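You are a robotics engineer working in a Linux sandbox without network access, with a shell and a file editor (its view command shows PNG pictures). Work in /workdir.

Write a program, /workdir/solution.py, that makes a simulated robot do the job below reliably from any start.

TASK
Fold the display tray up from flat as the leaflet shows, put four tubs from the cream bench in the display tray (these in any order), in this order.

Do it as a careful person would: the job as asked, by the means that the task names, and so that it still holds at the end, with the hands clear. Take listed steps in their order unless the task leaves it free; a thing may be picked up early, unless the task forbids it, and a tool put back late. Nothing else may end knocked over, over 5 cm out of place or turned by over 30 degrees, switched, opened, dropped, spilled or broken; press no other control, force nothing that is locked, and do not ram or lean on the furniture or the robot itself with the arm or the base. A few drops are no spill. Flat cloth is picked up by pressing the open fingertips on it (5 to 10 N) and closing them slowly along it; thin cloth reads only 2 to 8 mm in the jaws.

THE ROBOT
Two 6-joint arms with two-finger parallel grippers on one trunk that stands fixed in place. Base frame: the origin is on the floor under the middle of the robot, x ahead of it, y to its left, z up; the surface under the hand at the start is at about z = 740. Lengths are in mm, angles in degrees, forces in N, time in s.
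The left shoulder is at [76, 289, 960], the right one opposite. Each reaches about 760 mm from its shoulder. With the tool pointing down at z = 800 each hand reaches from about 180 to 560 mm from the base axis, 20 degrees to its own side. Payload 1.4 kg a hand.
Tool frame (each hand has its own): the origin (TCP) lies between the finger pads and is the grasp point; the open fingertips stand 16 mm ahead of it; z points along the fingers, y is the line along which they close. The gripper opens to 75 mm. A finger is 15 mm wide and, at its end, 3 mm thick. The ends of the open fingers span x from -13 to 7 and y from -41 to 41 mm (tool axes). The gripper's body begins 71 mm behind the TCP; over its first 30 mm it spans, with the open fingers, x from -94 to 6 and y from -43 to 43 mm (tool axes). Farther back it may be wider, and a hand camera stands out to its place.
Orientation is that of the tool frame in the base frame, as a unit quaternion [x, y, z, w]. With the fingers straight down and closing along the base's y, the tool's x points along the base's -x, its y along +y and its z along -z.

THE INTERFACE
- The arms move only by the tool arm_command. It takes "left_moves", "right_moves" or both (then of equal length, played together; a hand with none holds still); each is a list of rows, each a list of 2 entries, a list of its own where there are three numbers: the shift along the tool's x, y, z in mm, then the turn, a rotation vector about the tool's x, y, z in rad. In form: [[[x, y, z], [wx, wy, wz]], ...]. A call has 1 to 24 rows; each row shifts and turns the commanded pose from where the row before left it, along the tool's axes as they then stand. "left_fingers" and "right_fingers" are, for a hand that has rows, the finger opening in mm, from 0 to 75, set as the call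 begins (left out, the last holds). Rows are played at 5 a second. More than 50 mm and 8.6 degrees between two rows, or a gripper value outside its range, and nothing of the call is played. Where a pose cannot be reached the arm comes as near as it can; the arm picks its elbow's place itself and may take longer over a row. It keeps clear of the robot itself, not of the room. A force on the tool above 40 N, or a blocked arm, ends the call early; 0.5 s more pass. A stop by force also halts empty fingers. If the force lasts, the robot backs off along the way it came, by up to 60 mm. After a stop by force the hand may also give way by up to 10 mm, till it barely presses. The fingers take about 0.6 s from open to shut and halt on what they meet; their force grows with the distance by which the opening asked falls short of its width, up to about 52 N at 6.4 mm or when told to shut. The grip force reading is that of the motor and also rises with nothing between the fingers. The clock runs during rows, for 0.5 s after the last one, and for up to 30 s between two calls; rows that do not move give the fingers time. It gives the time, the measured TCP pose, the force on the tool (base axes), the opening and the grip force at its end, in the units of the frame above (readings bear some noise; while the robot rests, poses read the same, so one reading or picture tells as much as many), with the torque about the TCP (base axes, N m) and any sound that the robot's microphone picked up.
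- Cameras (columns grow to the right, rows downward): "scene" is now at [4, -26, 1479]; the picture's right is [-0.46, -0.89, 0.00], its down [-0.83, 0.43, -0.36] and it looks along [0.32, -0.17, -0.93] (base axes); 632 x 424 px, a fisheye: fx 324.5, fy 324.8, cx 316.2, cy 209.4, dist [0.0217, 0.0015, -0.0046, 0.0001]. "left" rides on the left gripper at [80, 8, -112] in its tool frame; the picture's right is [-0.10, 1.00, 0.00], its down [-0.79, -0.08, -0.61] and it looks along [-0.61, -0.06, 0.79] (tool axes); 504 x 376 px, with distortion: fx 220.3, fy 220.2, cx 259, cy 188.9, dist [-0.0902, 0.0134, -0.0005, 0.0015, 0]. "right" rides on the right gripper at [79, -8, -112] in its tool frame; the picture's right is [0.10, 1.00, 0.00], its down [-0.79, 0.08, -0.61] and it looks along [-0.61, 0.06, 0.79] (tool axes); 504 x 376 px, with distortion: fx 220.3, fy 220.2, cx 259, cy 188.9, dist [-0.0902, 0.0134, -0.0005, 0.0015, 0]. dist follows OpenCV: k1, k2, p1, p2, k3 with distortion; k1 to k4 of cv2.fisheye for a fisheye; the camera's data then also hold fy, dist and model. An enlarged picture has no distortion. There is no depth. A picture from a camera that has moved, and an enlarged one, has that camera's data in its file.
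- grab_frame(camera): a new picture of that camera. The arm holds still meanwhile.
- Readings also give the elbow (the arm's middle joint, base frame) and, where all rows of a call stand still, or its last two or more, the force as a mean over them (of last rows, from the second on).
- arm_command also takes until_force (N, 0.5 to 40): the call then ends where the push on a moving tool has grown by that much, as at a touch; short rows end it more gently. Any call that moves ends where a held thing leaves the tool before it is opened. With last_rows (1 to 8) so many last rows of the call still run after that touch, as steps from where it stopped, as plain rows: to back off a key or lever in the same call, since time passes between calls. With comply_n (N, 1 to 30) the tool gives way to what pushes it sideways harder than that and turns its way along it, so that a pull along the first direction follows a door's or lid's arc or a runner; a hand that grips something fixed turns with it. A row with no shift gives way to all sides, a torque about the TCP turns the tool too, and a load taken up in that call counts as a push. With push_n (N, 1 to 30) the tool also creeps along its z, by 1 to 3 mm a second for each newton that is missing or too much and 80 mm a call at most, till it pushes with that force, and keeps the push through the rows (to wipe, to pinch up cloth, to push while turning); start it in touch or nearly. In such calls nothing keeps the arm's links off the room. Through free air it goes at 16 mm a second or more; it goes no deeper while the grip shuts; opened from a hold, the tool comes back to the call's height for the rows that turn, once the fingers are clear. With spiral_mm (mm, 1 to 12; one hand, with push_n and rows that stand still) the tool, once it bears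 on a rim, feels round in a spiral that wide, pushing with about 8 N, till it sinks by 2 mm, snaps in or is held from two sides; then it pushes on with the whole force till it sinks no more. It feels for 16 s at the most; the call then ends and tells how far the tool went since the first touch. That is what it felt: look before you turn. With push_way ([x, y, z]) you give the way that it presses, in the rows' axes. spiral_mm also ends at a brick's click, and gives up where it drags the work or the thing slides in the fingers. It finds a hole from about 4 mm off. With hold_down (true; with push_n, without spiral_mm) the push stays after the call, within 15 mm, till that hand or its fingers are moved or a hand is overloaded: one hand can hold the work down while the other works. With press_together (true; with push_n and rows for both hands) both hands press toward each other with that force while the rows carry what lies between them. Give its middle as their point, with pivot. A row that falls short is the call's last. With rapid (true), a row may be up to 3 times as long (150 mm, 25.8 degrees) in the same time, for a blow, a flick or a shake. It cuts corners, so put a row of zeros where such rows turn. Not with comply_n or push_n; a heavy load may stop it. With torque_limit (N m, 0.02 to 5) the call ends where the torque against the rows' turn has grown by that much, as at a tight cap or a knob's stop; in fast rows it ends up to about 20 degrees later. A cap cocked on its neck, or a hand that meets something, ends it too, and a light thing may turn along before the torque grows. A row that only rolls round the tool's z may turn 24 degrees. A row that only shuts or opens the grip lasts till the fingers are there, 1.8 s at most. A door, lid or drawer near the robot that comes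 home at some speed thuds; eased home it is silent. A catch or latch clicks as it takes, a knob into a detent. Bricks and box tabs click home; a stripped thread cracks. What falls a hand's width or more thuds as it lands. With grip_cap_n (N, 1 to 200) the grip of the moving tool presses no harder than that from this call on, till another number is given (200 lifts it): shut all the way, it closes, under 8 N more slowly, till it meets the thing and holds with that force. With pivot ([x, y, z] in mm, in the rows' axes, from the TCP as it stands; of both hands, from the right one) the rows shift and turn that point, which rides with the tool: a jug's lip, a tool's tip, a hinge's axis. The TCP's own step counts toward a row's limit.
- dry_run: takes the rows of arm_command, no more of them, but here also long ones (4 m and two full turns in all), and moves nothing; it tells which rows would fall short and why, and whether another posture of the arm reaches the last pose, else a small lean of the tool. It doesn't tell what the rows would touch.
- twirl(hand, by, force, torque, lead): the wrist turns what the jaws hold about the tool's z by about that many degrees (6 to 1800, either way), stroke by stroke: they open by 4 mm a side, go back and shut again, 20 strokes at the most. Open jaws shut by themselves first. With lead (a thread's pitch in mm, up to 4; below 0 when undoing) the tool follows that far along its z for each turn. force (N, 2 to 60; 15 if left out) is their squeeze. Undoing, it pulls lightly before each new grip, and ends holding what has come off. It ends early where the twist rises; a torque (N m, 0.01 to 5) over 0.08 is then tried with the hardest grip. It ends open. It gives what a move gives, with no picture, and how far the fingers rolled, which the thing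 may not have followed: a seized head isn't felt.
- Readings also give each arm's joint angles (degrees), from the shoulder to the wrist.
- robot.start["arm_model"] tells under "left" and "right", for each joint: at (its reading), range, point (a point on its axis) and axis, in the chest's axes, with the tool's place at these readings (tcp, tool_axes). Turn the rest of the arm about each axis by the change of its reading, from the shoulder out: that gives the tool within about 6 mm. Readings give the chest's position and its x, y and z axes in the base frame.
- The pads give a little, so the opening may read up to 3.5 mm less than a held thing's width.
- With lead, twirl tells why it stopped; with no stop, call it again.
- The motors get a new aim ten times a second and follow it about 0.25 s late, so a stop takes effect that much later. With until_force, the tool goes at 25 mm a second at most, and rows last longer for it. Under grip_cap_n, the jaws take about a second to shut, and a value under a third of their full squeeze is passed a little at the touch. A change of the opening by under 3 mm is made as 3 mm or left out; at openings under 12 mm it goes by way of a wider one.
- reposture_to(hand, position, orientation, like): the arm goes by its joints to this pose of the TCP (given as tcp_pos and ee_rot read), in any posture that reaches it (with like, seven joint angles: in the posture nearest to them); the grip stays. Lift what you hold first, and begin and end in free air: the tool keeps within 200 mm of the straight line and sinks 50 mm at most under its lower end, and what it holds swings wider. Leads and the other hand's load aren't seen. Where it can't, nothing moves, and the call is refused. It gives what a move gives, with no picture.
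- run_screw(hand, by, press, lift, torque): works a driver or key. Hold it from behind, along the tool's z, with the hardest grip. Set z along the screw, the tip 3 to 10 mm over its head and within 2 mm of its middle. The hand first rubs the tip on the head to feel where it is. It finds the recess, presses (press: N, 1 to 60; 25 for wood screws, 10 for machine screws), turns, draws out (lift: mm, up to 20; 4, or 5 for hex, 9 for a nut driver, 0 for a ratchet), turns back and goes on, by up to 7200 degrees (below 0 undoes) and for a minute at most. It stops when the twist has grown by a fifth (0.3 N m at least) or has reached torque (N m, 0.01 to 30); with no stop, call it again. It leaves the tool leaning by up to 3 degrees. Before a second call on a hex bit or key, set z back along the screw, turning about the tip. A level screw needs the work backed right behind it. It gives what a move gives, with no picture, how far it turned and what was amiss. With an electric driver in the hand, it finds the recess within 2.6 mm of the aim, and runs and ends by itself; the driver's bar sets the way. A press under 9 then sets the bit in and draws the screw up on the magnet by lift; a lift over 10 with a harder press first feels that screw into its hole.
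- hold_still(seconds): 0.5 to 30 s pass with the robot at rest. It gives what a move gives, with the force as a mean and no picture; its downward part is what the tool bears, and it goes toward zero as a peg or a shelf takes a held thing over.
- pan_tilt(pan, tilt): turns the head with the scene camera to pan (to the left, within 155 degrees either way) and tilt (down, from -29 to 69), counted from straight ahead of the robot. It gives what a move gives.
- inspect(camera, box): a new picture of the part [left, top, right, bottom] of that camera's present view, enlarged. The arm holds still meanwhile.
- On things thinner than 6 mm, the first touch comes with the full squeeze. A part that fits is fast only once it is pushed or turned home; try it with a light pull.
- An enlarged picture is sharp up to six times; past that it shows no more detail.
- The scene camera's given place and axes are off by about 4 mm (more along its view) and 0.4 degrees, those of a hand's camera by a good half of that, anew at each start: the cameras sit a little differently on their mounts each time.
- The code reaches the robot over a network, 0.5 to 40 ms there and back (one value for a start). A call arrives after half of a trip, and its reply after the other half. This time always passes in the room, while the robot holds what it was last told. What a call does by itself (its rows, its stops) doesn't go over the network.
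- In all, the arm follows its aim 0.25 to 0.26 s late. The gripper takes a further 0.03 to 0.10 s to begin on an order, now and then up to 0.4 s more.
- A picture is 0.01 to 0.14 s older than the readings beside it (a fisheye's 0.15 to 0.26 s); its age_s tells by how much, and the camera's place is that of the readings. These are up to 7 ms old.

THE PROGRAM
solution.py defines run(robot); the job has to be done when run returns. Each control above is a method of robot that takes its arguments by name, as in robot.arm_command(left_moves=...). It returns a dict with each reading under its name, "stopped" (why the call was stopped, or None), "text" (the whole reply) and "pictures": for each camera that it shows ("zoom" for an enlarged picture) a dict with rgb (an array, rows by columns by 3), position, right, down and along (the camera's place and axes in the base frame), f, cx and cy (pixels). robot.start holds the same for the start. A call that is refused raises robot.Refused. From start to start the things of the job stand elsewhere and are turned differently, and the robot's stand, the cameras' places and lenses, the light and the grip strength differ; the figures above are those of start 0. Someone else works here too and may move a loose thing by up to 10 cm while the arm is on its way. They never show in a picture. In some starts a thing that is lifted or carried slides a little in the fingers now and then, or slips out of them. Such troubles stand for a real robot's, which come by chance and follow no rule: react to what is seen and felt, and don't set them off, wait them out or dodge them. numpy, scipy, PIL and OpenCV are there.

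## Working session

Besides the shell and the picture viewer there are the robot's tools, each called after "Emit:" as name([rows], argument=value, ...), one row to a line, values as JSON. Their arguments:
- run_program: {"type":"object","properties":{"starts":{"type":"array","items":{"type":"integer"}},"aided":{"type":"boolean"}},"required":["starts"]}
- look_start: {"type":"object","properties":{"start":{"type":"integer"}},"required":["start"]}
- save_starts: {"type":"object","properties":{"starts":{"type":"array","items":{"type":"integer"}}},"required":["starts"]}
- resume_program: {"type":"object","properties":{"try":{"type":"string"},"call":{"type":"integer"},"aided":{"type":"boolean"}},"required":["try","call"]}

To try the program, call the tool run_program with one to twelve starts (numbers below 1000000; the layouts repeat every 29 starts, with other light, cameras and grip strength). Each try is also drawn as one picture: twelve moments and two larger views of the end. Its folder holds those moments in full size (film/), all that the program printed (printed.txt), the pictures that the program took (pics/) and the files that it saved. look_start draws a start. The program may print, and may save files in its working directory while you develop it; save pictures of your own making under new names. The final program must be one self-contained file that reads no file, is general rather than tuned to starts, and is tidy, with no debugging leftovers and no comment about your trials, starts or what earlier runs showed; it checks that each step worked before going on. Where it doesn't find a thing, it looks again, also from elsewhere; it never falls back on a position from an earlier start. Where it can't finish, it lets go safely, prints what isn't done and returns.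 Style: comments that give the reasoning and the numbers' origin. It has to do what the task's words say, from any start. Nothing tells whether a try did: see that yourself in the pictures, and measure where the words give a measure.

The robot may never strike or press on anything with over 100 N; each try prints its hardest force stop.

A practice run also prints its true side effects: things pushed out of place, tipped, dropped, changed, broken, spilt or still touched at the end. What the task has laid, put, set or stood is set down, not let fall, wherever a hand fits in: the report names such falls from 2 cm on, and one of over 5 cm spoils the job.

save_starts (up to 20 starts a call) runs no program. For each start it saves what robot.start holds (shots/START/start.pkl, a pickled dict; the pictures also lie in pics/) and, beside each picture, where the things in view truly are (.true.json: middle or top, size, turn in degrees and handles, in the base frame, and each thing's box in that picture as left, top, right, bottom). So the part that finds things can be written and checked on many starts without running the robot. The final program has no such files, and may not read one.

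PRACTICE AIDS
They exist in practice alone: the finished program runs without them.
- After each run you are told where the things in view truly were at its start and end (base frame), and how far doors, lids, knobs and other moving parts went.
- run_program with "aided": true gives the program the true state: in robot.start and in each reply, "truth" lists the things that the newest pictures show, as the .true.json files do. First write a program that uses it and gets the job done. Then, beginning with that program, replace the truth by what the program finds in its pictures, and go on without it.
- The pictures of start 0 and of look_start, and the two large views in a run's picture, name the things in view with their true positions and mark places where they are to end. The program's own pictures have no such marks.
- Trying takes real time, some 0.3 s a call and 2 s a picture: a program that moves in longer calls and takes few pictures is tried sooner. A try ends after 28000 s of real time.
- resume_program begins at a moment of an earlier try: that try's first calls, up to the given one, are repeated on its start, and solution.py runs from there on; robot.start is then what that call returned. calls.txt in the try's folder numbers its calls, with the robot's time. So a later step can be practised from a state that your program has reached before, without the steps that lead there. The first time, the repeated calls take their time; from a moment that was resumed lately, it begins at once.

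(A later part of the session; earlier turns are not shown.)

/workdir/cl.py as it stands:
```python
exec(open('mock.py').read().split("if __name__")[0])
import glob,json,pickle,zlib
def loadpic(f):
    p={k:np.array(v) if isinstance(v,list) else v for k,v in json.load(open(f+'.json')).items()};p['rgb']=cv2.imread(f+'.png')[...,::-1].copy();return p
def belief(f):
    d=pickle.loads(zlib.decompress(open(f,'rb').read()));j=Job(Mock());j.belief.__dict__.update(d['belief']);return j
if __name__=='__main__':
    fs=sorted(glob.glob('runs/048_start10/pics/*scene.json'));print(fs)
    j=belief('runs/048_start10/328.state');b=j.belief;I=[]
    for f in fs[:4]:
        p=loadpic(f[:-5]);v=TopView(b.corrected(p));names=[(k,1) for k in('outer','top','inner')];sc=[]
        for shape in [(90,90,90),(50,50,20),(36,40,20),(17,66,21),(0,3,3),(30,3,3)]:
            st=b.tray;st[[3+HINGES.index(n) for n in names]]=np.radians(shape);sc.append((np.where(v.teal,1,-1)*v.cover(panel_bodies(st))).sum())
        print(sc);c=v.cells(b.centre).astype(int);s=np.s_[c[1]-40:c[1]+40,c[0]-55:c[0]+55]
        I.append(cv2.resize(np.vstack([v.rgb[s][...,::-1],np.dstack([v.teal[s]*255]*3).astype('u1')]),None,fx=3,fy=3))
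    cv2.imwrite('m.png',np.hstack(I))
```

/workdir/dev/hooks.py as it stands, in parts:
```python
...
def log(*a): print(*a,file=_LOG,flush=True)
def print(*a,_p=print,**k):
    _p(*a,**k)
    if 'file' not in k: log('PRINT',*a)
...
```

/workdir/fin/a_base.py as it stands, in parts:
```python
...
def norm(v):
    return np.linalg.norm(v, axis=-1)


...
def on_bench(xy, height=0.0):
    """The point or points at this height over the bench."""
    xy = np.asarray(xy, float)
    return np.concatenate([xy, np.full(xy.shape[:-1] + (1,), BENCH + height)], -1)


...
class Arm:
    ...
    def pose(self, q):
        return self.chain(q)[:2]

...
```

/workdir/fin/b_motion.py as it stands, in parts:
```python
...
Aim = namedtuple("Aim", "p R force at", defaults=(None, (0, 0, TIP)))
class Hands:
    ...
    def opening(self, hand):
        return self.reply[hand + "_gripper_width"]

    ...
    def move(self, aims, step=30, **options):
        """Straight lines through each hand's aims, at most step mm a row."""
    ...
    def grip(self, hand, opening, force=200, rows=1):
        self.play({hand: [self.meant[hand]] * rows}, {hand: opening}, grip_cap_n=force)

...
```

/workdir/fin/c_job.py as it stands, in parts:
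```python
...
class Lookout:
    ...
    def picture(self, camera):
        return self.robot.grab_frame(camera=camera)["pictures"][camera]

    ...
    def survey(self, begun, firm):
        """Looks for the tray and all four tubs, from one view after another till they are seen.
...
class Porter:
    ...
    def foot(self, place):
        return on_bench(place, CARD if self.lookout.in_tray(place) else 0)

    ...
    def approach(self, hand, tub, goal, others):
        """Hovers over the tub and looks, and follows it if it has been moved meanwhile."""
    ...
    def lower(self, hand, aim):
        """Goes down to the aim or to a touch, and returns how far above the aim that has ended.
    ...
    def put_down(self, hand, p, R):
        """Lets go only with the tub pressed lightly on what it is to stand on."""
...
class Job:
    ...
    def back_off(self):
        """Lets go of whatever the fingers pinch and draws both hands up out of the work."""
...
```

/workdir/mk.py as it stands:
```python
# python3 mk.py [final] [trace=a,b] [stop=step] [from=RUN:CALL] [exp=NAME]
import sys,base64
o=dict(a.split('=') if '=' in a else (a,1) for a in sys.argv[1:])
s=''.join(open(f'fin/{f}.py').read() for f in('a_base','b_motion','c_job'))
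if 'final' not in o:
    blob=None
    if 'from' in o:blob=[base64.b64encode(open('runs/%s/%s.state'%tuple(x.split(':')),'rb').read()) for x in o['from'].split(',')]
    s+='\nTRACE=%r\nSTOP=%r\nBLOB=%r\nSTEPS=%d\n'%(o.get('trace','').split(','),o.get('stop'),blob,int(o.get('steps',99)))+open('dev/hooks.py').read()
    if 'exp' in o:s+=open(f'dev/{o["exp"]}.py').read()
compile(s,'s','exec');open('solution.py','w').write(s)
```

```bash
cd /workdir; sed -n '/^class Job/,$p' fin/c_job.py; sed -n '350,400p' runs/082_start30023/calls.txt | cut -c1-200
```

```text
class Job:
    """Chooses each next step from what was last seen."""

    # Tries allowed for each kind of step: two or three times as many as it needs.
    TRIES = {"survey": 3, "calibrate": 3, "stand_aside": 14, "drag": 10, "fold_side": 6,
             "swivel": 5, "fold_end": 10, "stand_in_tray": 14}
    # At the near ears the hand's camera is 232 mm nearer than the tray's middle, and the robot's
    # stand keeps it 188 mm off.
    NEAREST = 420

    def __init__(self, robot):
        chest = np.array(robot.start["chest position"], float)
        arms = {hand: Arm(robot.start["arm_model"][hand], chest) for hand in HANDS}
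        self.belief = belief = Belief(arms)
        self.hands = hands = Hands(robot, arms, belief)
        self.lookout = lookout = Lookout(robot, hands, belief)
        self.porter, self.folder = Porter(hands, lookout, belief), Folder(hands, lookout, belief)
        self.site, self.tries = None, Counter()

    def work(self):
        while True:
            name = "survey"
            try:
                self.lookout.survey(self.folder.begun, self.folder.firm)
                step, *details = self.next_step()
                if step is None:
                    return
                name = step.__name__
                self.count(name)
                step(*details)
            except Interrupted as reason:
                print(f"{name} was interrupted: {reason}")
                self.back_off()
                if name == "survey":
                    self.count(name)

    def count(self, name):
        self.tries[name] += 1
        if self.tries[name] > self.TRIES[name]:
            raise Unfinished(f"{name} did not succeed")

    def end_locked(self, end):
        return self.folder.stands("outer", end)

    def tray_complete(self):
        return self.end_locked(-1) and self.end_locked(1)

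    def side_folded(self, sy):
        return self.folder.stands("wall", sy) and {("ear", sy, -1), ("ear", sy, 1)} <= self.folder.folded

    def next_step(self):
        belief, lookout, folder = self.belief, self.lookout, self.folder
        if self.site is None:
            return (self.calibrate,)
        if self.tray_complete():
            if len(lookout.filled) == 4:
                return (None,)
            return (self.stand_in_tray,)
        for tub in sorted(lookout.tubs, key=lambda tub: norm(tub - belief.centre)):
            if self.room_at(tub[None])[0] < 0:
                return self.stand_aside, tub
        # The long walls face left and right at a yaw of 0, and the ends at 90 degrees.
        sides_done = self.side_folded(-1) and self.side_folded(1)
        turn = wrap((90 if sides_done else 0) - belief.yaw, 180)
        slack = 1.7 if folder.folded else 1  # once begun, the tray is not shifted for a trifle
        too_near = not sides_done and belief.centre[0] < self.NEAREST
        if too_near or norm(belief.centre - self.site) > 18 * slack or abs(turn) > 7 * slack:
            return folder.swivel if folder.folded else folder.drag, self.site, turn
        for hand in HANDS:
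            sx, sy, _ = Side.facing(belief, hand).outward
            if not sides_done and not self.side_folded(sy):
                return folder.fold_side, hand
            if sides_done and not self.end_locked(sx):
                return folder.fold_end, hand

    def calibrate(self):
        self.lookout.calibrate()
        self.site = self.choose_site()

    def choose_site(self):
        """Within the patch where both hands reach all their poses, the place with most room."""
        bench = self.lookout.bench
        places = grid((440, 0), 75, 5)
        places = places[(places[:, 0] >= self.NEAREST + 10) & (places[:, 0] < 475)]
        # The base (88 mm) and the fingers at the flaps' ends (205 mm) need the bench under them.
        room = np.min([bench.to_edge(places) - 88, bench.to_leaflet(places) - 205,
                       *(bench.to_edge(places + [0, y]) - 10 for y in (-205, 205))], axis=0)
        return places[np.argmax(np.minimum(room, 35) - 0.3 * norm(places - (440, 0)))]

    def room_at(self, places):
        """How far tubs would be from what the turning blank and the folding hands sweep.

        The blank reaches 205 mm from its middle and a hand at its ends 270; to these come a
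        tub's radius and some 40 mm for the scatter of the slides."""
        beside = (np.abs(places - self.site) - [150, 335]).max(1)
        return np.minimum(distance_to_segment(places, self.belief.centre, self.site) - 275, beside)

    def stand_aside(self, tub):
        places = grid((400, 0), 520, 10)
        places = places[self.lookout.free_on_bench(places, self.lookout.other_than(tub))
                        & (self.room_at(places) > 15)]
        # Near by, and where a hand reaches it upright (280 to 430 mm from its turret) if possible.
        reach = np.min([norm(places - arm.turret) for arm in self.hands.arms.values()], axis=0)
        cost = norm(places - tub) + 2 * np.maximum(np.abs(reach - 355) - 75, 0)
        goals = []
        for place in places[np.argsort(cost)]:
            if min(norm(place - arm.turret) for arm in self.hands.arms.values()) < 600 and all(
                    norm(place - goal) > 35 for goal in goals):
                goals.append(place)
        self.porter.carry([(tub, goal) for goal in goals[:40]])

    def stand_in_tray(self):
        """The nearest tub goes first, and the far slots are filled before the near ones."""
        lookout = self.lookout
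        if not lookout.tubs:
            raise Interrupted("no other tub is seen standing on the bench")
        tubs = sorted(lookout.tubs, key=lambda place: norm(place - self.belief.centre))
        self.porter.carry([(tub, slot) for tub in tubs for slot in
                           sorted(lookout.free, key=lambda slot: norm(slot - tub) - 1.5 * slot[0])])

    def back_off(self):
        """Lets go of whatever the fingers pinch and draws both hands up out of the work."""
        hands = self.hands
        for hand in sorted(HANDS, key=lambda hand: -hands.opening(hand)):
            for _ in range(3):
                try:
                    if 1 < hands.opening(hand) < 58:
                        hands.grip(hand, 60, rows=2)
                    p, R = hands.pose(hand)
                    if p[2] < BENCH + 130:
                        p = p - 20 * R[:, 2]
                        hands.move({hand: [Aim(p, R), Aim(on_bench(p[:2], 135), R)]}, step=15)
                    break
                except Interrupted:
                    continue

    def report(self):
        """What is still to do."""
        left = [f"long wall {i} and its ears" for i, sy in ((1, -1), (2, 1)) if not self.side_folded(sy)]
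        left += [f"end wall {i}" for i, end in ((1, -1), (2, 1)) if not self.end_locked(end)]
        return ", ".join(left + [f"{4 - len(self.lookout.filled)} of the tubs"])


def run(robot):
    job = Job(robot)
    try:
        job.work()
        print("Done: the tray is folded and locked, and the four tubs stand in it.")
    except (Unfinished, robot.Refused) as reason:
        job.back_off()
        print(f"Stopped, because {reason}. Not done: {job.report()}.")
350 517.7 s arm_command
351 518.4 s arm_command
352 518.4 s grab_frame
353 521.7 s arm_command
354 524.2 s arm_command
355 529.7 s arm_command
356 532.6 s arm_command
357 532.6 s inspect
358 533.3 s arm_command
359 534.1 s reposture_to
360 539.0 s arm_command
361 544.1 s arm_command
362 545.2 s arm_command
363 546.5 s arm_command
364 547.3 s reposture_to
365 548.9 s arm_command
366 548.9 s grab_frame
367 548.9 s inspect
368 549.1 s inspect
369 550.8 s arm_command
370 551.5 s arm_command
371 551.5 s grab_frame
372 554.8 s arm_command
373 557.5 s arm_command
374 562.9 s arm_command
375 565.8 s arm_command
376 565.8 s inspect
377 566.5 s arm_command
378 567.3 s reposture_to
379 572.0 s arm_command
380 573.9 s arm_command
381 573.9 s inspect
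382 575.2 s arm_command
383 575.9 s reposture_to
384 576.7 s reposture_to
385 578.2 s arm_command
386 578.2 s grab_frame
387 578.2 s inspect
388 578.3 s inspect
389 580.0 s arm_command
390 580.7 s arm_command
391 580.7 s grab_frame
392 584.0 s arm_command
393 587.1 s arm_command
394 592.5 s arm_command
395 595.4 s arm_command
396 595.4 s inspect
397 596.2 s arm_command
398 596.9 s reposture_to
399 601.8 s arm_command
400 606.8 s arm_command
```

```bash
cd /workdir; grep -l "crack" runs/*/log.txt; python3 - <<'E'
import glob,re,collections
import numpy as np
rows=[]
for f in sorted(glob.glob('runs/0[678]*/log.txt')):
    L=open(f).read().split('\n')
    out=[]
    for i,l in enumerate(L):
        m=re.match(r'\s*(\d+)\s+(\d+) pick\s+([lr]) \[([^\]]*)\].* w ([\d.]+) ([\d.]+)',l)
        if m and float(m.group(5))<60 and float(m.group(5))>20:
            z=float(m.group(4).split()[2])
            out.append(f"{m.group(3)}{m.group(5)}/{m.group(6)}")
            rows.append((float(m.group(5)),float(m.group(6)),z))
    if out and ('082' in f or '077' in f): print(f[5:19],' '.join(out))
r=np.array(rows); print(len(r), np.percentile(r[:,0],[0,1,5,25,50,75,95,100]), np.percentile(r[:,1],[0,5,50,95,100]))
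E
grep -n "TUB_RADIUS\s*[,=]" fin/a_base.py | head -3; cat shots/0/*scene*.true.json | head -c 1500
```

```text
runs/069_start11018/log.txt
runs/082_start30023/log.txt
077_start30001 l46.3/15.3 l46.6/15.4
077_start30002 l46.7/16.3 l46.7/16.6 r46.7/16.2 r46.7/16.6 r46.7/15.6 l45.2/16.1 r46.7/15.9 l46.4/16.1
077_start30003 r46.3/19.9 l46.3/17.2
077_start30004 r46.8/16.5 l46.4/16.1 l46.0/15.9
077_start30005 r46.2/16.0 l46.8/16.1 l46.8/17.1 r46.8/16.2 r45.9/16.0 r46.8/16.6 l46.8/16.2 l46.6/16.4
077_start30006 l46.2/16.2 r46.5/16.7 r46.5/16.2 l45.8/17.2 r46.5/16.3 r46.5/17.3 l44.8/16.5
077_start30007 r46.5/16.3 l46.5/16.4 l46.3/17.1 r46.3/17.4 r46.3/15.8 l46.0/16.5 l46.3/16.4 l46.8/16.0
077_start30008 r46.4/16.2 l46.2/15.7 r46.2/16.6 r46.4/16.8 r46.2/16.6 l45.3/16.8 l46.2/16.4
077_start30009 l46.8/15.6 r46.2/15.5 l46.5/15.2 r46.8/16.8 r46.8/16.1 r45.5/15.8 l46.5/16.4 l46.5/16.0
077_start30010 r46.5/16.6 r46.5/16.9 l46.5/16.8 l46.5/16.2 r46.5/16.5 r45.8/15.8 l46.5/16.4 l46.8/16.2
077_start30011 r46.6/16.1 l46.7/16.2 r46.6/15.8 l46.4/15.2 r46.6/16.1 r46.7/16.1 l45.6/15.5 l46.6/15.2
077_start30012 r46.5/15.8 l46.8/16.3 l46.6/15.8 r46.5/16.6 r46.6/16.2 l46.4/16.3 l46.6/16.5
082_start30013 l46.5/16.4 l46.8/16.5 r46.8/15.8 r46.5/15.4 r45.2/16.1 r46.8/16.5 l46.8/16.4 l46.8/16.6
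082_start30014 r46.5/15.9 l46.8/16.2 l46.5/16.3 r46.5/16.1 l46.5/15.9 r46.5/16.3 l46.5/15.6
082_start30015 l45.2/16.8 l46.2/16.5 r46.0/16.6 l46.0/16.2 l44.8/17.6 r46.4/17.8
082_start30016 r46.5/16.1 l46.5/15.9 l46.8/16.4 r46.5/15.4 l46.8/15.8 l46.2/16.2 r46.5/15.8
082_start30017 l46.6/16.8 r46.6/16.6 r46.4/16.2 l46.6/16.8 r46.0/16.8 r46.4/16.2 l46.6/17.3
082_start30018 r46.6/17.2 r46.2/17.6 l45.6/17.1 r46.2/19.1 r46.6/16.2 l44.9/16.3 l46.2/18.0
082_start30019 r46.5/16.5 r46.8/16.1 l46.5/16.0 l46.8/15.8 r46.5/15.9 r46.5/16.8 l46.5/16.2 l46.8/16.2
082_start30020 r46.7/17.1 l45.6/15.7 r46.4/16.5 l46.7/15.7 l46.5/16.8 l44.6/16.6 r46.5/16.4 r46.7/15.8
082_start30021 r46.2/16.3 r46.2/15.5 l46.2/16.1 r45.5/16.1 r45.1/16.0 l46.2/16.1 l46.6/16.9
082_start30022 l46.5/16.2 l46.5/16.4 r46.2/16.1 r45.9/16.5 l46.2/15.9 r46.5/16.5 l46.5/16.6
082_start30023 r46.2/16.0 l45.0/19.3 l46.8/17.3 l46.5/17.5 l44.1/16.4 l43.8/16.7 l43.5/17.7 l43.5/17.8 l43.5/17.5 l43.2/17.9 l43.2/18.0 l43.5/17.9 l43.2/18.4 l43.2/17.3 l43.2/18.0 l43.2/17.8 l42.9/17.8
082_start30024 l46.6/16.2 r46.4/16.5 r45.2/15.3 l46.6/16.5 r46.4/15.9 r45.6/15.6 l46.6/16.4 l46.6/16.2
364 [42.9   43.2   44.715 46.2   46.5   46.6   46.8   46.8  ] [15.    15.415 16.3   17.685 19.9  ]
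360:TUB_RADIUS, TUB_HEIGHT = 24.5, 80.0
417:    fit -= 0.5 * ring(TUB_RADIUS, top - 15, np.arange(130, 231, 10))cat: 'shots/0/*scene*.true.json': No such file or directory
```

```bash
cd /workdir; grep -n -B6 -A3 "crack" runs/069_start11018/log.txt | cut -c1-250; grep -n " pick .* w 4" runs/069_start11018/log.txt | cut -c1-200; ls dev; cat dev/sl.py; grep -rn "force=2[0-9]\|force=1[0-9]" fin/*.py | cut -c1-160
```

```text
347- 375   544 approach    l [367.4  35.  118.2] L [-1  9] e [-1.2 -2.1 -0.9] F [-1 -3  0] w 74.9 0.1
348-   tubs left [465.1 360.5] -> [470.2 361.8] | T  (464,365,780) (474,-43,783) (477,23,766 T90) (339,363,780)
349- 378   546 pick        l [369.5  41.2  50. ] L [-1 10] e [-0.3 -1.1 -0.1] F [0 0 2] w 74.9 0.0
350- 379   549 pick        l [369.8  43.7  48.4] L [-1 10] e [ 0.1  1.3 -1.8] F [-1 -5  1] w 46.8 16.1
351- 380   553 transfer    l [ 31.3  40.5 115. ] L [6 9] e [-2.2  1.1  0.6] F [ 4 -7 -1] w 46.8 16.5
352-   astray 0 False
353: 382   554 put_down    l [36.6 31.9 76.8] L [5 7] e [ 2.8 -7.2 13.5] F [ 1 -5 22] w 46.8 17.4 heard: crack
354- 383   556 put_down    l [38.4 29.1 61.2] L [5 6] e [ 3.3 -8.3 14.1] F [ 1 -6 23] w 46.8 17.0
355- 384   557 put_down    l [34.2 36.8 46.2] L [6 8] e [-0.7 -1.  -1.1] F [ 4 -7  2] w 59.7 0.1
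356- 385   558 put_down    l [ 32.2  39.3 112.9] L [6 8] e [-1.4 -0.1 -6.3] F [ 0  1 -2] w 59.7 0.1
20:  43    55 pick        l [250.2 -62.2  47.9] L [0 0] e [ 1.5  0.5 -2.2] F [0 1 3] w 46.4 16.5
32:  56    71 pick        r [312.5  14.2  48.8] L [0 0] e [ 0.9  0.2 -1.2] F [ 0 -1  0] w 46.8 16.2
44:  69    87 pick        r [279.7 172.9  48.5] L [0 0] e [ 1.5  1.1 -1.5] F [0 0 2] w 46.0 15.8
56:  82   102 pick        l [ 155.8 -225.9   47.4] L [0 0] e [ 0.9 -0.3 -2.6] F [-1  0 -1] w 46.8 16.6
318: 330   482 pick        r [356.2   3.9  46.2] L [-1  5] e [ 1.2 -1.5 -3.9] F [-1 -1  0] w 45.2 16.4
334: 353   513 pick        r [ 352.8 -103.    47.2] L [-1  5] e [-0.9 -1.2 -2.9] F [-1  0  2] w 46.8 16.2
350: 379   549 pick        l [369.8  43.7  48.4] L [-1 10] e [ 0.1  1.3 -1.8] F [-1 -5  1] w 46.8 16.1
366: 404   583 pick        l [371.9 -82.5  48.5] L [-2 10] e [-0.4  0.8 -1.7] F [ 0 -1  3] w 46.8 16.2
384: 432   619 pick        r [31.8 43.  47. ] L [5 8] e [-0.9 -1.3 -3.2] F [-1  1  0] w 46.4 16.4
415: 482   675 pick        r [37.3 32.7 46.2] L [5 8] e [-0.2 -1.2 -4. ] F [-1  3  0] w 46.4 16.7
446: 532   733 pick        r [35.2 34.  48.2] L [5 8] e [-0.5 -0.5 -2.1] F [-1  2  3] w 46.4 16.0
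464: 560   767 pick        r [34.6 34.  48.7] L [5 8] e [-0.8 -0.4 -1.6] F [-1  1  1] w 46.4 16.2
482: 588   800 pick        r [36.7 32.2 47.2] L [6 8] e [ 1.1 -0.8 -3.1] F [-1  2  0] w 46.8 16.9
500: 616   834 pick        r [37.8 34.7 48.8] L [5 9] e [ 0.6  0.3 -1.5] F [-2  3  3] w 46.4 16.2
body.py
cam.py
core.py
dr2.py
e1.py
e10.py
e11.py
e12.py
e13.py
e14.py
e15.py
e16.py
e17.py
e18.py
e2.py
e3.py
e4.py
e5.py
e6.py
e7.py
e8.py
e9.py
ea2.py
ear.py
est.py
flat.py
hooks.py
kin.py
le.py
lib0.py
lib1.py
ph.py
sl.py
steps.py
tubs.py

def experiment(j):
    H,L,P,b=j.hands,j.lookout,j.porter,j.belief
    L.survey(j.folder.ends_begun,True)
    def show(tag,hand):
        pic=L.picture(hand);p,R=H.pose(hand);cv2.imwrite('h_%d.png'%H.robot.n,pic['rgb'][...,::-1])
        T=[t for t in H.robot.truth if t['name']=='tub']
        if not T:log(tag,'none');return
        t=min(T,key=lambda t:norm(np.array(t['centre'])-p))
        log(tag,H.robot.n,'t %.1f'%H.robot.t,'tool',R.T@(np.array(t['centre'])-p),'z',t['centre'][2],'tilt',t['tilt'],'w',H.opening(hand),H.reply[hand+'_grip_force'])
    hand='right'
    for k in range(3):
        tub=min(L.tubs,key=lambda t:norm(t-(280,-280)));others=[t for t in L.tubs if t is not tub];goal=np.array([300,-230.]) if k%2==0 else np.array([300,-320.])
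        tub,R,R1=P.approach(hand,tub,goal,others)
        off=P.pick(hand,tub,R);show('picked',hand)
        for place,h in[(tub,15),(tub,66),(tub+(40,60),66),(tub+(100,160),100),(tub+(140,240),100),(tub+(40,60),100),(goal,100),(goal,40)]:
            H.move({hand:Aim(on_bench(place,h)+off,R)});show('carry',hand)
        P.put_down(hand,on_bench(goal)+off,R);show('down',hand)
        L.survey(j.folder.ends_begun,True)
fin/b_motion.py:126:    def grip(self, hand, opening, force=200, rows=1):
fin/c_job.py:341:        hands.grip(hand, 0, force=20, rows=3)
fin/c_job.py:482:        hands.grip(hand, 0, force=20)
```

```bash
cd /workdir; python3 - <<'E'
import glob,re
# for each run: sequence of picks with tub position (from 'tubs hand [..] ->') and widths through the carry
for f in sorted(glob.glob('runs/082*/log.txt')+glob.glob('runs/077*/log.txt')):
    L=open(f).read().split('\n')
    cur=None; res=[]
    for l in L:
        m=re.match(r'\s*tubs (left|right) \[\s*([-\d.]+)\s+([-\d.]+)\s*\]',l)
        if m: cur=[m.group(1)[0],round(float(m.group(2))),round(float(m.group(3))),[]]; res.append(cur)
        m=re.match(r'\s*(\d+)\s+(\d+) (pick|transfer|put_down)\s+([lr]) \[([^\]]*)\].* w ([\d.]+) ([\d.]+)',l)
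        if m and cur and 20<float(m.group(6))<55: cur[3].append(f"{m.group(6)}/{m.group(7)}")
    r=[c for c in res if c[3] and min(float(x.split('/')[0]) for x in c[3])<45.7]
    if '30023' in f: r=r[:3]
    for c in r: print(f[5:19],c[:3],' '.join(c[3]))
E
```

```text
077_start30001 ['l', 310, 390] 46.3/15.3 45.7/15.6 45.5/15.4
077_start30002 ['l', 474, 401] 45.2/16.1 45.2/16.3 45.2/16.0
077_start30004 ['l', 444, 330] 46.0/15.9 45.6/16.3 45.6/16.2
077_start30006 ['l', 303, 273] 46.2/16.2 45.1/16.4 45.1/15.9
077_start30006 ['r', 296, -312] 46.5/16.7 45.5/16.5 45.1/16.5 44.8/17.0
077_start30006 ['l', 310, 423] 44.8/16.5 44.8/16.1 44.8/16.5
077_start30007 ['r', 458, -375] 46.3/15.8 45.5/16.1 45.2/16.9
077_start30008 ['l', 360, 293] 46.2/15.7 45.5/15.9 45.5/16.9
077_start30008 ['l', 493, 361] 45.3/16.8 45.3/16.2 45.3/16.4
077_start30008 ['l', 389, 385] 46.2/16.4 45.5/16.6 45.5/15.8
077_start30009 ['r', 367, -356] 45.5/15.8 45.5/15.9 45.2/15.5
077_start30011 ['l', 560, 286] 46.4/15.2 45.6/15.8 45.5/15.7
077_start30011 ['l', 474, 385] 45.6/15.5 45.5/15.5 45.5/15.8
082_start30013 ['r', 457, -308] 46.5/15.4 46.0/16.1 45.5/15.9
082_start30013 ['r', 462, -347] 45.2/16.1 45.2/15.6 45.0/17.2
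082_start30015 ['l', 372, 202] 45.2/16.8 45.2/16.3 45.2/16.5
082_start30015 ['l', 318, 360] 44.8/17.6 44.8/17.4 44.8/17.4
082_start30018 ['l', 508, 238] 45.6/17.1 45.2/16.8 45.2/16.2
082_start30018 ['l', 480, 361] 44.9/16.3 44.9/16.6 44.9/17.0
082_start30020 ['l', 539, 129] 45.6/15.7 44.8/15.9 44.8/16.1
082_start30020 ['l', 475, 361] 44.6/16.6 44.6/16.3 44.6/15.6
082_start30021 ['r', 504, -191] 46.2/16.3 45.5/16.2 45.5/15.9
082_start30021 ['r', 372, -224] 46.2/15.5 45.3/16.0 45.3/16.2
082_start30021 ['r', 479, -356] 45.5/16.1 45.5/15.8 45.5/15.8
082_start30021 ['r', 373, -356] 45.1/16.0 45.1/16.3 45.1/16.2
082_start30023 ['r', 282, -278] 46.2/16.0 45.6/16.2 45.6/16.6
082_start30023 ['l', 292, 283] 45.0/19.3 44.4/15.8 44.4/15.8 44.4/16.1
082_start30023 ['l', 315, 423] 44.1/16.4 44.1/16.8 44.1/16.5
082_start30024 ['r', 567, -292] 45.2/15.3 45.1/16.1 45.1/16.0
082_start30024 ['r', 527, -344] 45.6/15.6 45.6/16.1 45.6/17.6
```

```bash
cd /workdir; cat > dev/gr.py <<'E'

def experiment(j):
    H,L,P,b=j.hands,j.lookout,j.porter,j.belief
    L.survey(j.folder.begun,j.folder.firm)
    def show(tag,hand):
        pic=L.picture(hand);p,R=H.pose(hand)
        T=[t for t in H.robot.truth if t['name']=='tub']
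        if not T:log(tag,'none');return
        t=min(T,key=lambda t:norm(np.array(t['centre'])-p))
        log('@@',tag,H.robot.n,'t %.1f'%H.robot.t,'tool',R.T@(np.array(t['centre'])-p),'z',t['centre'][2],'tilt',t['tilt'],'w',H.opening(hand),H.reply[hand+'_grip_force'])
    for k,(cap,start,goal,hand) in enumerate([(6,(292,283),(300,390),'left'),(8,(300,390),(292,283),'left'),(10,(292,283),(300,390),'left'),(12,(300,390),(292,283),'left'),(14,(292,283),(300,390),'left'),(16,(300,390),(292,283),'left'),(8,(292,283),(300,390),'left')]):
        tub=min(L.tubs,key=lambda t:norm(t-start));others=[t for t in L.tubs if t is not tub];goal=np.array(goal,float)
        tub,R,R1=P.approach(hand,tub,goal,others)
        P.lower(hand, Aim(on_bench(tub, P.GRIP), R))
        H.grip(hand,0,force=cap,rows=3);show('cap %d picked'%cap,hand)
        off=H.pose(hand)[0]-P.foot(tub);off=off-R[:,1]*(off@R[:,1])
        H.move({hand:[Aim(on_bench(place,h)+off,R) for place,h in[(tub,20),(tub,110),(tub+(60,-100),110),(goal,110),(goal,20)]]});show('carry',hand)
        P.put_down(hand,on_bench(goal)+off,R);show('down',hand)
        L.survey(j.folder.begun,j.folder.firm)
E
python3 mk.py from=082_start30023:38 exp=gr; cat p1.py
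```

```text
exec(open('cl.py').read().split("if __name__=='__main__':\n    fs")[0])
def job(f):
    d=pickle.loads(zlib.decompress(open(f,'rb').read()));m=Mock();m.start={**d['reply'],**d['start']};j=Job(m)
    for k,o in dict(job=j,belief=j.belief,hands=j.hands,lookout=j.lookout,folder=j.folder,porter=j.porter).items():o.__dict__.update(d[k])
    L=j.lookout;L.scene=d['scene'];L.bench=B=BenchMap.__new__(BenchMap);B.edge,B.leaflet=(a.astype('f4') for a in d['bench']);B.view=TopView.__new__(TopView);return j
```

Emit:
resume_program(try="082_start30023", call=38, aided=true)

```text
start 30023: the program crashed; ended at 67 s after 21 calls; force stops 0; side effects: none; picture: runs/083_start30023/film.png
truly, at the start (base frame, mm): display tray middle [368.0, -29.0, 741.0], turned -99.0 degrees; tub middle [289.0, -279.0, 780.0], turned -121.0 degrees; display tray inside top [371.0, -30.0, 743.0], turned -99.0 degrees; tub middle [495.0, -346.0, 780.0], turned -50.0 degrees; tub middle [410.0, 278.0, 780.0], turned -86.0 degrees; tub middle [298.0, 280.0, 780.0], turned -54.0 degrees; display tray left front ear middle [283.0, 107.0, 741.0], turned to 0.0 degrees (shut 90.0, open 0.0); display tray left inner wall middle [393.0, 136.0, 741.0], turned to 0.0 degrees (shut 90.0, open 0.0); display tray left wall top middle [389.0, 109.0, 741.0], turned to 0.0 degrees (shut 90.0, open 0.0); display tray left outer wall middle [385.0, 82.0, 741.0], turned to 0.0 degrees (shut 90.0, open 0.0); display tray right wall top middle [346.0, -167.0, 741.0], turned to 0.0 degrees (shut 90.0, open 0.0); display tray right inner wall middle [342.0, -194.0, 741.0], turned to 0.0 degrees (shut 90.0, open 0.0); display tray right front ear middle [246.0, -133.0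, 741.0], turned to 0.0 degrees (shut 90.0, open 0.0); display tray right outer wall middle [350.0, -140.0, 741.0], turned to 0.0 degrees (shut 90.0, open 0.0); display tray front wall middle [263.0, -13.0, 741.0], turned to 0.0 degrees (shut 90.0, open 0.0); display tray left back ear middle [489.0, 75.0, 741.0], turned to 0.0 degrees (shut 90.0, open 0.0)
truly, at the end (base frame, mm): display tray middle [368.0, -29.0, 741.0], turned -99.0 degrees; tub middle [262.0, 314.0, 780.0], turned -54.0 degrees; display tray inside top [371.0, -30.0, 743.0], turned -99.0 degrees; tub middle [495.0, -346.0, 780.0], turned -50.0 degrees; tub middle [410.0, 278.0, 780.0], turned -86.0 degrees; tub middle [289.0, -279.0, 780.0], turned -121.0 degrees; display tray left inner wall middle [393.0, 136.0, 741.0], turned to 0.0 degrees (shut 90.0, open 0.0); display tray left front ear middle [283.0, 107.0, 741.0], turned to 0.0 degrees (shut 90.0, open 0.0); display tray left wall top middle [389.0, 109.0, 741.0], turned to 0.0 degrees (shut 90.0, open 0.0); display tray left outer wall middle [385.0, 82.0, 741.0], turned to 0.0 degrees (shut 90.0, open 0.0); display tray right inner wall middle [342.0, -194.0, 741.0], turned to 0.0 degrees (shut 90.0, open 0.0); display tray right wall top middle [346.0, -167.0, 741.0], turned to 0.0 degrees (shut 90.0, open 0.0); display tray left back ear middle [489.0, 75.0, 741.0], turned to 0.0 degrees (shut 90.0, open 0.0); display tray right front ear middle [246.0, -133.0, 741.0], turned to 0.0 degrees (shut 90.0, open 0.0); display tray right outer wall middle [350.0, -140.0, 741.0], turned to 0.0 degrees (shut 90.0, open 0.0); display tray right back ear middle [452.0, -165.0, 741.0], turned to 0.0 degrees (shut 90.0, open 0.0)
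truly, parts that move: display tray left front ear turns from 90 (shut) to 0 (open) degrees: 0 at the start, 0 to 0 on the way, 0 at the end; display tray left inner wall turns from 90 (shut) to 0 (open) degrees: 0 at the start, 0 to 0 on the way, 0 at the end; display tray left wall top turns from 90 (shut) to 0 (open) degrees: 0 at the start, 0 to 0 on the way, 0 at the end; display tray left outer wall turns from 90 (shut) to 0 (open) degrees: 0 at the start, 0 to 0 on the way, 0 at the end; display tray right wall top turns from 90 (shut) to 0 (open) degrees: 0 at the start, 0 to 0 on the way, 0 at the end; display tray right inner wall turns from 90 (shut) to 0 (open) degrees: 0 at the start, 0 to 0 on the way, 0 at the end; display tray right front ear turns from 90 (shut) to 0 (open) degrees: 0 at the start, 0 to 0 on the way, 0 at the end; display tray right outer wall turns from 90 (shut) to 0 (open) degrees: 0 at the start, 0 to 0 on the way, 0 at the end
Traceback (most recent call last):
  File "solution.py", line 2043, in run
    if 'experiment' in globals():experiment(Job(robot))
                                 ~~~~~~~~~~^^^^^^^^^^^^
  File "solution.py", line 2059, in experiment
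    tub,R,R1=P.approach(hand,tub,goal,others)
             ~~~~~~~~~~^^^^^^^^^^^^^^^^^^^^^^
  File "solution.py", line 1304, in approach
    raise Interrupted("the tub is not where it was")
<run_path>.Interrupted: the tub is not where it was
```

```bash
cd /workdir; cut -c1-260 runs/083_start30023/log.txt; sed -n '/^class Lookout/,/^class Porter/p' fin/c_job.py
```

```text
   see scene True q 1.00 m 0 [359.2 -29.8] 81.4  | T (368,-29,741|81) 
   found [401.  277.9] [289.8 279.4] [ 488.2 -343.8] [ 282.3 -277.9] filled 0 | T  (289,-279,780) (495,-346,780) (410,278,780) (298,280,780)
  42    48 approach    l [ 296.3 -120.6  119.3] L [ 0 -1] e [ 1.1 -5.5  0.1] F [ 0 -1  1] w 75.0 0.1
   tubs left [289.8 279.4] -> [391.  282.6] [283.4 283.7] | T  (289,-279,780) (495,-346,780) (410,278,780) (298,280,780)
  45    52 experiment  l [ 298.7 -123.9   49.9] L [0 0] e [ 0.1 -1.9 -0.2] F [-2  1  1] w 75.0 0.0
  46    55 experiment  l [ 298.8 -122.4   48.7] L [0 0] e [ 0.3 -0.5 -1.2] F [0 0 0] w 47.7 3.7
@@ cap 6 picked 47 t 55.1 tool [-15.3  -2.7  24.8] z 780.0 tilt 0 w 47.7 3.7
  48    60 experiment  l [ 406.7 -125.9   69.4] L [ 0 -1] e [ 0.5 -3.8  0.4] F [0 0 2] w 47.4 5.0
@@ carry 49 t 59.9 tool [-15.9  -3.8  26.1] z 799.0 tilt 0 w 47.4 5.0
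  50    61 put_down    l [ 405.5 -124.5   49.3] L [ 0 -1] e [ 0.2 -2.1  1.9] F [-1 -2  8] w 47.4 5.6
  51    62 put_down    l [ 405.5 -123.1   47.3] L [0 0] e [ 0.2 -0.7  0. ] F [-1  0  2] w 60.6 0.0
  52    64 put_down    l [ 407.5 -118.8  118.7] L [0 0] e [ 1.2  3.  -0.1] F [ 0  0 -3] w 60.6 0.1
@@ down 53 t 63.7 tool [-9.  -5.6 94.7] z 780.0 tilt 0 w 60.6 0.1
   see scene True q 1.00 m 0 [359.2 -29.7] 81.4  | T (368,-29,741|81) 
   found [303.2 384. ] [400.9 277.9] [ 488.2 -343.8] [ 282.3 -277.9] filled 0 | T  (312,385,780) (495,-346,780) (410,278,780) (289,-279,780)
  57    67 approach    l [ 399.9 -122.7  120. ] L [ 0 -1] e [-0.8 -5.1  0.8] F [0 0 2] w 75.0 0.0
   tubs left [303.2 384. ] -> [389.7 285.9] | T  (262,314,780) (495,-346,780) (410,278,780) (289,-279,780)
class Lookout:
    """Finds the tray and the tubs, and keeps the belief in step with the pictures."""

    # Head pan and tilt, and where the left hand waits (the right one mirrors it). The first
    # view shows the whole bench past the arms; the others uncover what those hid.
    VIEWS = [((0, 60), (230, 430, 980)), ((25, 55), (90, 540, 1010)), ((-25, 55), (330, 150, 1000))]
    SLOT = 36.0  # a tub this far off both axes has 23 mm to the next and 18 mm to the walls

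    def __init__(self, robot, hands, belief):
        self.robot, self.hands, self.belief = robot, hands, belief
        self.gaze = self.scene = self.bench = None
        self.tubs, self.filled, self.free = [], [], []

    def picture(self, camera):
        return self.robot.grab_frame(camera=camera)["pictures"][camera]

    def enlarged(self, camera, pic, point, half):
        """The square, half mm each way, round a point in that camera's present picture."""
        height, width = pic["rgb"].shape[:2]
        size = np.clip(half * pic["f"] / norm(point - pic["position"]), 20, height / 2 - 1)
        middle = np.clip(project(pic, point), size, [width - size, height - size])
        box = [int(v) for v in (*(middle - size), *(middle + size))]
        return self.robot.inspect(camera=camera, box=box)["pictures"]["zoom"]

    def close_up(self, point, half):
        return self.enlarged("scene", self.scene, point, half)

    def from_hand(self, hand):
        """Pictures lag the readings, so the hand first stands still for a row."""
        self.hands.play({hand: [self.hands.meant[hand]]})
        return self.picture(hand)

    def refit_tray(self, hand):
        if not (self.belief.see_tray(self.from_hand(hand), hand, self.hands.reading(hand))
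                or self.belief.see_tray(self.tray_close_up())):
            raise Interrupted("the tray is not where it was")

    def confirm_tray(self, hand):
        """Refines the tray's pose from close by, and notices if it has been moved."""
        self.belief.set_pose(self.belief.centre, self.belief.yaw, 3)
        self.refit_tray(hand)

    def tray_astray(self, pic):
        """An arm may hide card, but it cannot make any show outside the tray's outline."""
        view = TopView(self.belief.corrected(pic))
        known = cv2.dilate(view.cover(panel_bodies(self.belief.tray)), disc(1))
        known |= cv2.dilate((orangeness(view.rgb) > 0.5).astype("u1"), disc(3))  # the tubs' labels
        near = (norm(view.places - self.belief.centre) < 220) & (self.bench.leaflet > 0)
        astray = (view.teal & near & (known == 0)).sum()
        return astray > 25  # cells: a strip 4 mm wide along half a wall

    def tray_close_up(self):
        return self.close_up(on_bench(self.belief.centre), 235)

    def tubs_from(self, hand, around):
        pic = self.from_hand(hand)
        return find_tubs(self.belief.corrected(pic, hand, self.hands.reading(hand)), around, 130)

    def angle_of(self, name, hand, lowest, highest):
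        """The angle of a wall or an ear, by the head's camera or else the hand's; None if unseen."""
        angles = np.arange(lowest, highest, 1.0)
        middle = panel_bodies(self.belief.tray)[list(PANELS).index(name)].mean(0)
        seen = self.belief.measure_hinge(self.belief.corrected(self.close_up(middle, 110)), name, angles)
        if not seen:
            pic = self.belief.corrected(self.from_hand(hand), hand, self.hands.reading(hand))
            seen = self.belief.measure_hinge(pic, name, angles)
        return self.belief.hinge(*name) if seen else None

    def park(self, place=VIEWS[0][1]):
        self.hands.swing({hand: Aim(np.multiply(place, [1.0, SIDE[hand], 1]), DOWN) for hand in HANDS})

    def survey(self, begun, firm):
        """Looks for the tray and all four tubs, from one view after another till they are seen.

        Begun are the long walls and ends that have been worked on, and firm those that are up."""
        self.tubs, self.filled, tray_seen = [], [], False
        complete = {("outer", -1), ("outer", 1)} <= firm
        for gaze, place in self.VIEWS:
            self.park(place)
            if gaze != self.gaze:
                self.gaze = gaze
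                self.robot.pan_tilt(pan=gaze[0], tilt=gaze[1])
                self.robot.hold_still(seconds=0.5)
            self.scene = self.picture("scene")
            if tray_seen:
                self.locate_tubs(complete)
            elif self.locate_tray(begun, firm, least=0.3 if complete else 0.45):
                tray_seen = True
                self.locate_tubs(complete)
                if complete:
                    self.look_into_tray()
            if len(self.tubs) + len(self.filled) >= 4:
                return
        if not tray_seen:
            raise Interrupted("the tray is nowhere to be seen")

    def locate_tray(self, begun, firm, least):
        """Tries three accounts of the picture in turn: the tray is where and as it was left,
        it has been moved, or a part that was up has come down."""
        belief = self.belief
        view, before = TopView(belief.corrected(self.scene)), (belief.x, belief.P)
        accounts = [(False, begun - firm), (True, begun - firm), (True, begun)]
        for search, doubted in accounts if self.bench else accounts[2:]:
            belief.x, belief.P = (a.copy() for a in before)
            if search and not belief.search_tray(view):
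                break
            belief.set_pose(belief.centre, belief.yaw, 12 if search else 6)
            for part in sorted(doubted):
                belief.classify(view, part)
            if belief.see_tray(self.tray_close_up(), least=least):
                self.bench = self.bench or BenchMap(view, view.cover(panel_bodies(belief.tray)))
                if (search and doubted == begun) or not self.tray_astray(self.scene):
                    return True
        belief.x, belief.P = before
        return False

    def locate_tubs(self, complete):
        for tub in find_tubs(self.belief.corrected(self.scene), (450, 0), 600):
            new = all(norm(tub - other) > TUB_RADIUS for other in self.tubs)
            if new and not (complete and self.in_tray(tub)) and self.bench.to_edge(tub[None])[0] > -20:
                self.tubs.append(tub)

    def views_into_tray(self):
        """The head's camera, and then each hand's, which see it in other light."""
        centre = self.belief.centre
        yield self.belief.corrected(self.close_up(on_bench(centre, 60), 130))
        for hand in HANDS:
            # From 120 mm short of the tray's middle, the fingers hide nothing of its inside.
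            self.hands.swing({hand: Aim(on_bench(centre - (120, 0), 200), DOWN)}, fingers={hand: 75})
            pic = self.belief.corrected(self.from_hand(hand), hand, self.hands.reading(hand))
            self.park()
            yield pic

    def look_into_tray(self):
        """A slot counts as free only if all the orange in the tray is accounted for."""
        centre, turn = self.belief.centre, rot_z(self.belief.yaw)[:2, :2]
        slots = centre + grid((0, 0), self.SLOT, 2 * self.SLOT) @ turn.T
        mouth = on_bench(centre + grid((0, 0), 72, 3) @ turn.T, WALL)
        for pic in self.views_into_tray():
            lids = [lid for lid in find_lids(pic, centre) if self.in_tray(lid)]
            # 40 points are 360 square mm, a sixth of what the least visible tub shows.
            clear = stray_orange(pic, mouth, lids + self.tubs) < 40
            if clear:
                break
        # A tub 15 mm off its slot is in the next one's way, and so counts as still to be placed.
        for lid in lids:
            (self.filled if len(lids) == 4 or norm(slots - lid).min() < 15 else self.tubs).append(lid)
        self.free = [slot for slot in slots if clear and all(norm(slot - lid) > 15 for lid in self.filled)]

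    def in_tray(self, place):
        return np.abs((place - self.belief.centre) @ rot_z(self.belief.yaw)[:2, :2]).max() < WALL_CREASE

    def other_than(self, tub):
        return [other for other in self.tubs + self.filled if other is not tub]

    def free_on_bench(self, places, tubs):
        """Where a tub has room to stand, and the open fingers (41 mm each way) room to take it."""
        free = (self.bench.to_edge(places) > 45) & (self.bench.to_leaflet(places) > 70)
        return free & np.all([norm(places - tub) > 100 for tub in tubs], axis=0)

    def calibrate(self):
        """Each hand looks at the flat blank from four poses that spread its joints widely."""
        hands, belief = self.hands, self.belief
        looks = [((-70, 60, 160), 0, 0, 0), ((-30, 90, 125), -70, -20, 0),
                 ((-100, 60, 115), -50, 0, -25), ((0, 30, 125), 45, -20, -10)]
        for hand in HANDS:
            sign, good, tips_seen = SIDE[hand], 0, False
            for shift, yaw, sideways, forward in looks:
                p = on_bench(belief.centre) + np.multiply(shift, [1, sign, 1])
                R = rot_x(sideways * sign) @ rot_y(forward) @ rot_z(yaw * sign) @ DOWN
                easy = np.array([360, 200 * sign, p[2]])  # the middle of the hand's reach
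                aims = (Aim(p + (easy - p) * u, R) for u in np.linspace(0, 1, 21))
                aim = next((aim for aim in aims if hands.reaches(hand, [aim], 4)), None)
                if aim is None:
                    continue
                hands.swing({hand: aim}, fingers={hand: 75})
                pic, reading = self.from_hand(hand), hands.reading(hand)
                if not tips_seen:
                    tips = self.enlarged(hand, pic, reading[0] + reading[1] @ [6, 0, TIP], 54)
                    tips_seen = belief.see_fingertips(tips, hand, reading, hands.opening(hand))
                good += belief.see_tray(pic, hand, reading)
            if good < 3:
                raise Interrupted(f"the {hand} hand did not see the blank where it was")
            hands.swing({hand: Aim(np.array([340, 260 * sign, BENCH + 200]), DOWN)})


# ---------------------------------------------------------------- moving the tubs

class Porter:
```

```bash
cd /workdir; cat > dev/gr.py <<'E'

def experiment(j):
    H,L,P,b=j.hands,j.lookout,j.porter,j.belief
    def show(tag,hand):
        pic=L.picture(hand);p,R=H.pose(hand)
        T=[t for t in H.robot.truth if t['name']=='tub']
        if not T:log(tag,'none');return
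        t=min(T,key=lambda t:norm(np.array(t['centre'])-p))
        log('@@',tag,H.robot.n,'t %.1f'%H.robot.t,'tool',R.T@(np.array(t['centre'])-p),'z',t['centre'][2],'tilt',t['tilt'],'w',H.opening(hand),H.reply[hand+'_grip_force'])
    hand='right'
    for k,cap in enumerate(CAPS):
      try:
        L.survey(j.folder.begun,j.folder.firm)
        tub=min(L.tubs,key=lambda t:norm(t-(290,-300)));others=[t for t in L.tubs if t is not tub];goal=np.array((300,-370) if tub[1]>-320 else (300,-270),float)
        tub,R,R1=P.approach(hand,tub,goal,others)
        P.lower(hand, Aim(on_bench(tub, P.GRIP), R))
        H.grip(hand,0,force=cap,rows=3);show('cap %d picked'%cap,hand)
        off=H.pose(hand)[0]-P.foot(tub);off=off-R[:,1]*(off@R[:,1])
        H.move({hand:[Aim(on_bench(place,h)+off,R) for place,h in[(tub,20),(tub,100),(tub+(60,150),100),(tub+(60,250),100),(goal,100),(goal,30)]]});show('carry',hand)
        P.put_down(hand,on_bench(goal)+off,R);show('down',hand)
      except Interrupted as e:
        log('@@ interrupted',e);j.back_off()
CAPS=[6,8,10,12,14,16,18,8,8,10,10,12,12,8]
E
python3 mk.py from=082_start30023:38 exp=gr
```

```text
(no output)
```

Emit:
resume_program(try="082_start30023", call=38, aided=true)

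```text
start 30023: the program ran to its end; ended at 336 s after 220 calls; force stops 0; side effects: none; picture: runs/084_start30023/film.png
truly, at the start (base frame, mm): display tray middle [368.0, -29.0, 741.0], turned -99.0 degrees; tub middle [289.0, -279.0, 780.0], turned -121.0 degrees; display tray inside top [371.0, -30.0, 743.0], turned -99.0 degrees; tub middle [495.0, -346.0, 780.0], turned -50.0 degrees; tub middle [410.0, 278.0, 780.0], turned -86.0 degrees; tub middle [298.0, 280.0, 780.0], turned -54.0 degrees; display tray left front ear middle [283.0, 107.0, 741.0], turned to 0.0 degrees (shut 90.0, open 0.0); display tray left inner wall middle [393.0, 136.0, 741.0], turned to 0.0 degrees (shut 90.0, open 0.0); display tray left wall top middle [389.0, 109.0, 741.0], turned to 0.0 degrees (shut 90.0, open 0.0); display tray left outer wall middle [385.0, 82.0, 741.0], turned to 0.0 degrees (shut 90.0, open 0.0); display tray right wall top middle [346.0, -167.0, 741.0], turned to 0.0 degrees (shut 90.0, open 0.0); display tray right inner wall middle [342.0, -194.0, 741.0], turned to 0.0 degrees (shut 90.0, open 0.0); display tray right front ear middle [246.0, -133.0, 741.0], turned to 0.0 degrees (shut 90.0, open 0.0); display tray right outer wall middle [350.0, -140.0, 741.0], turned to 0.0 degrees (shut 90.0, open 0.0); display tray front wall middle [263.0, -13.0, 741.0], turned to 0.0 degrees (shut 90.0, open 0.0); display tray left back ear middle [489.0, 75.0, 741.0], turned to 0.0 degrees (shut 90.0, open 0.0)
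truly, at the end (base frame, mm): display tray middle [368.0, -29.0, 741.0], turned -99.0 degrees; tub middle [311.0, -268.0, 780.0], turned -114.0 degrees; display tray inside top [371.0, -30.0, 743.0], turned -99.0 degrees; tub middle [495.0, -346.0, 780.0], turned -50.0 degrees; tub middle [410.0, 278.0, 780.0], turned -86.0 degrees; tub middle [298.0, 280.0, 780.0], turned -54.0 degrees; display tray right inner wall middle [342.0, -194.0, 741.0], turned to 0.0 degrees (shut 90.0, open 0.0); display tray right wall top middle [346.0, -167.0, 741.0], turned to 0.0 degrees (shut 90.0, open 0.0); display tray right outer wall middle [350.0, -140.0, 741.0], turned to 0.0 degrees (shut 90.0, open 0.0); display tray right front ear middle [246.0, -133.0, 741.0], turned to 0.0 degrees (shut 90.0, open 0.0); display tray right back ear middle [452.0, -165.0, 741.0], turned to 0.0 degrees (shut 90.0, open 0.0); display tray front wall middle [263.0, -13.0, 741.0], turned to 0.0 degrees (shut 90.0, open 0.0); display tray back wall middle [472.0, -45.0, 741.0], turned to 0.0 degrees (shut 90.0, open 0.0); display tray left outer wall middle [385.0, 82.0, 741.0], turned to 0.0 degrees (shut 90.0, open 0.0); display tray left front ear middle [283.0, 107.0, 741.0], turned to 0.0 degrees (shut 90.0, open 0.0); display tray left inner wall middle [393.0, 136.0, 741.0], turned to 0.0 degrees (shut 90.0, open 0.0)
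truly, parts that move: display tray left front ear turns from 90 (shut) to 0 (open) degrees: 0 at the start, 0 to 0 on the way, 0 at the end; display tray left inner wall turns from 90 (shut) to 0 (open) degrees: 0 at the start, 0 to 0 on the way, 0 at the end; display tray left wall top turns from 90 (shut) to 0 (open) degrees: 0 at the start, 0 to 0 on the way, 0 at the end; display tray left outer wall turns from 90 (shut) to 0 (open) degrees: 0 at the start, 0 to 0 on the way, 0 at the end; display tray right wall top turns from 90 (shut) to 0 (open) degrees: 0 at the start, 0 to 0 on the way, 0 at the end; display tray right inner wall turns from 90 (shut) to 0 (open) degrees: 0 at the start, 0 to 0 on the way, 0 at the end; display tray right front ear turns from 90 (shut) to 0 (open) degrees: 0 at the start, 0 to 0 on the way, 0 at the end; display tray right outer wall turns from 90 (shut) to 0 (open) degrees: 0 at the start, 0 to 0 on the way, 0 at the end
```

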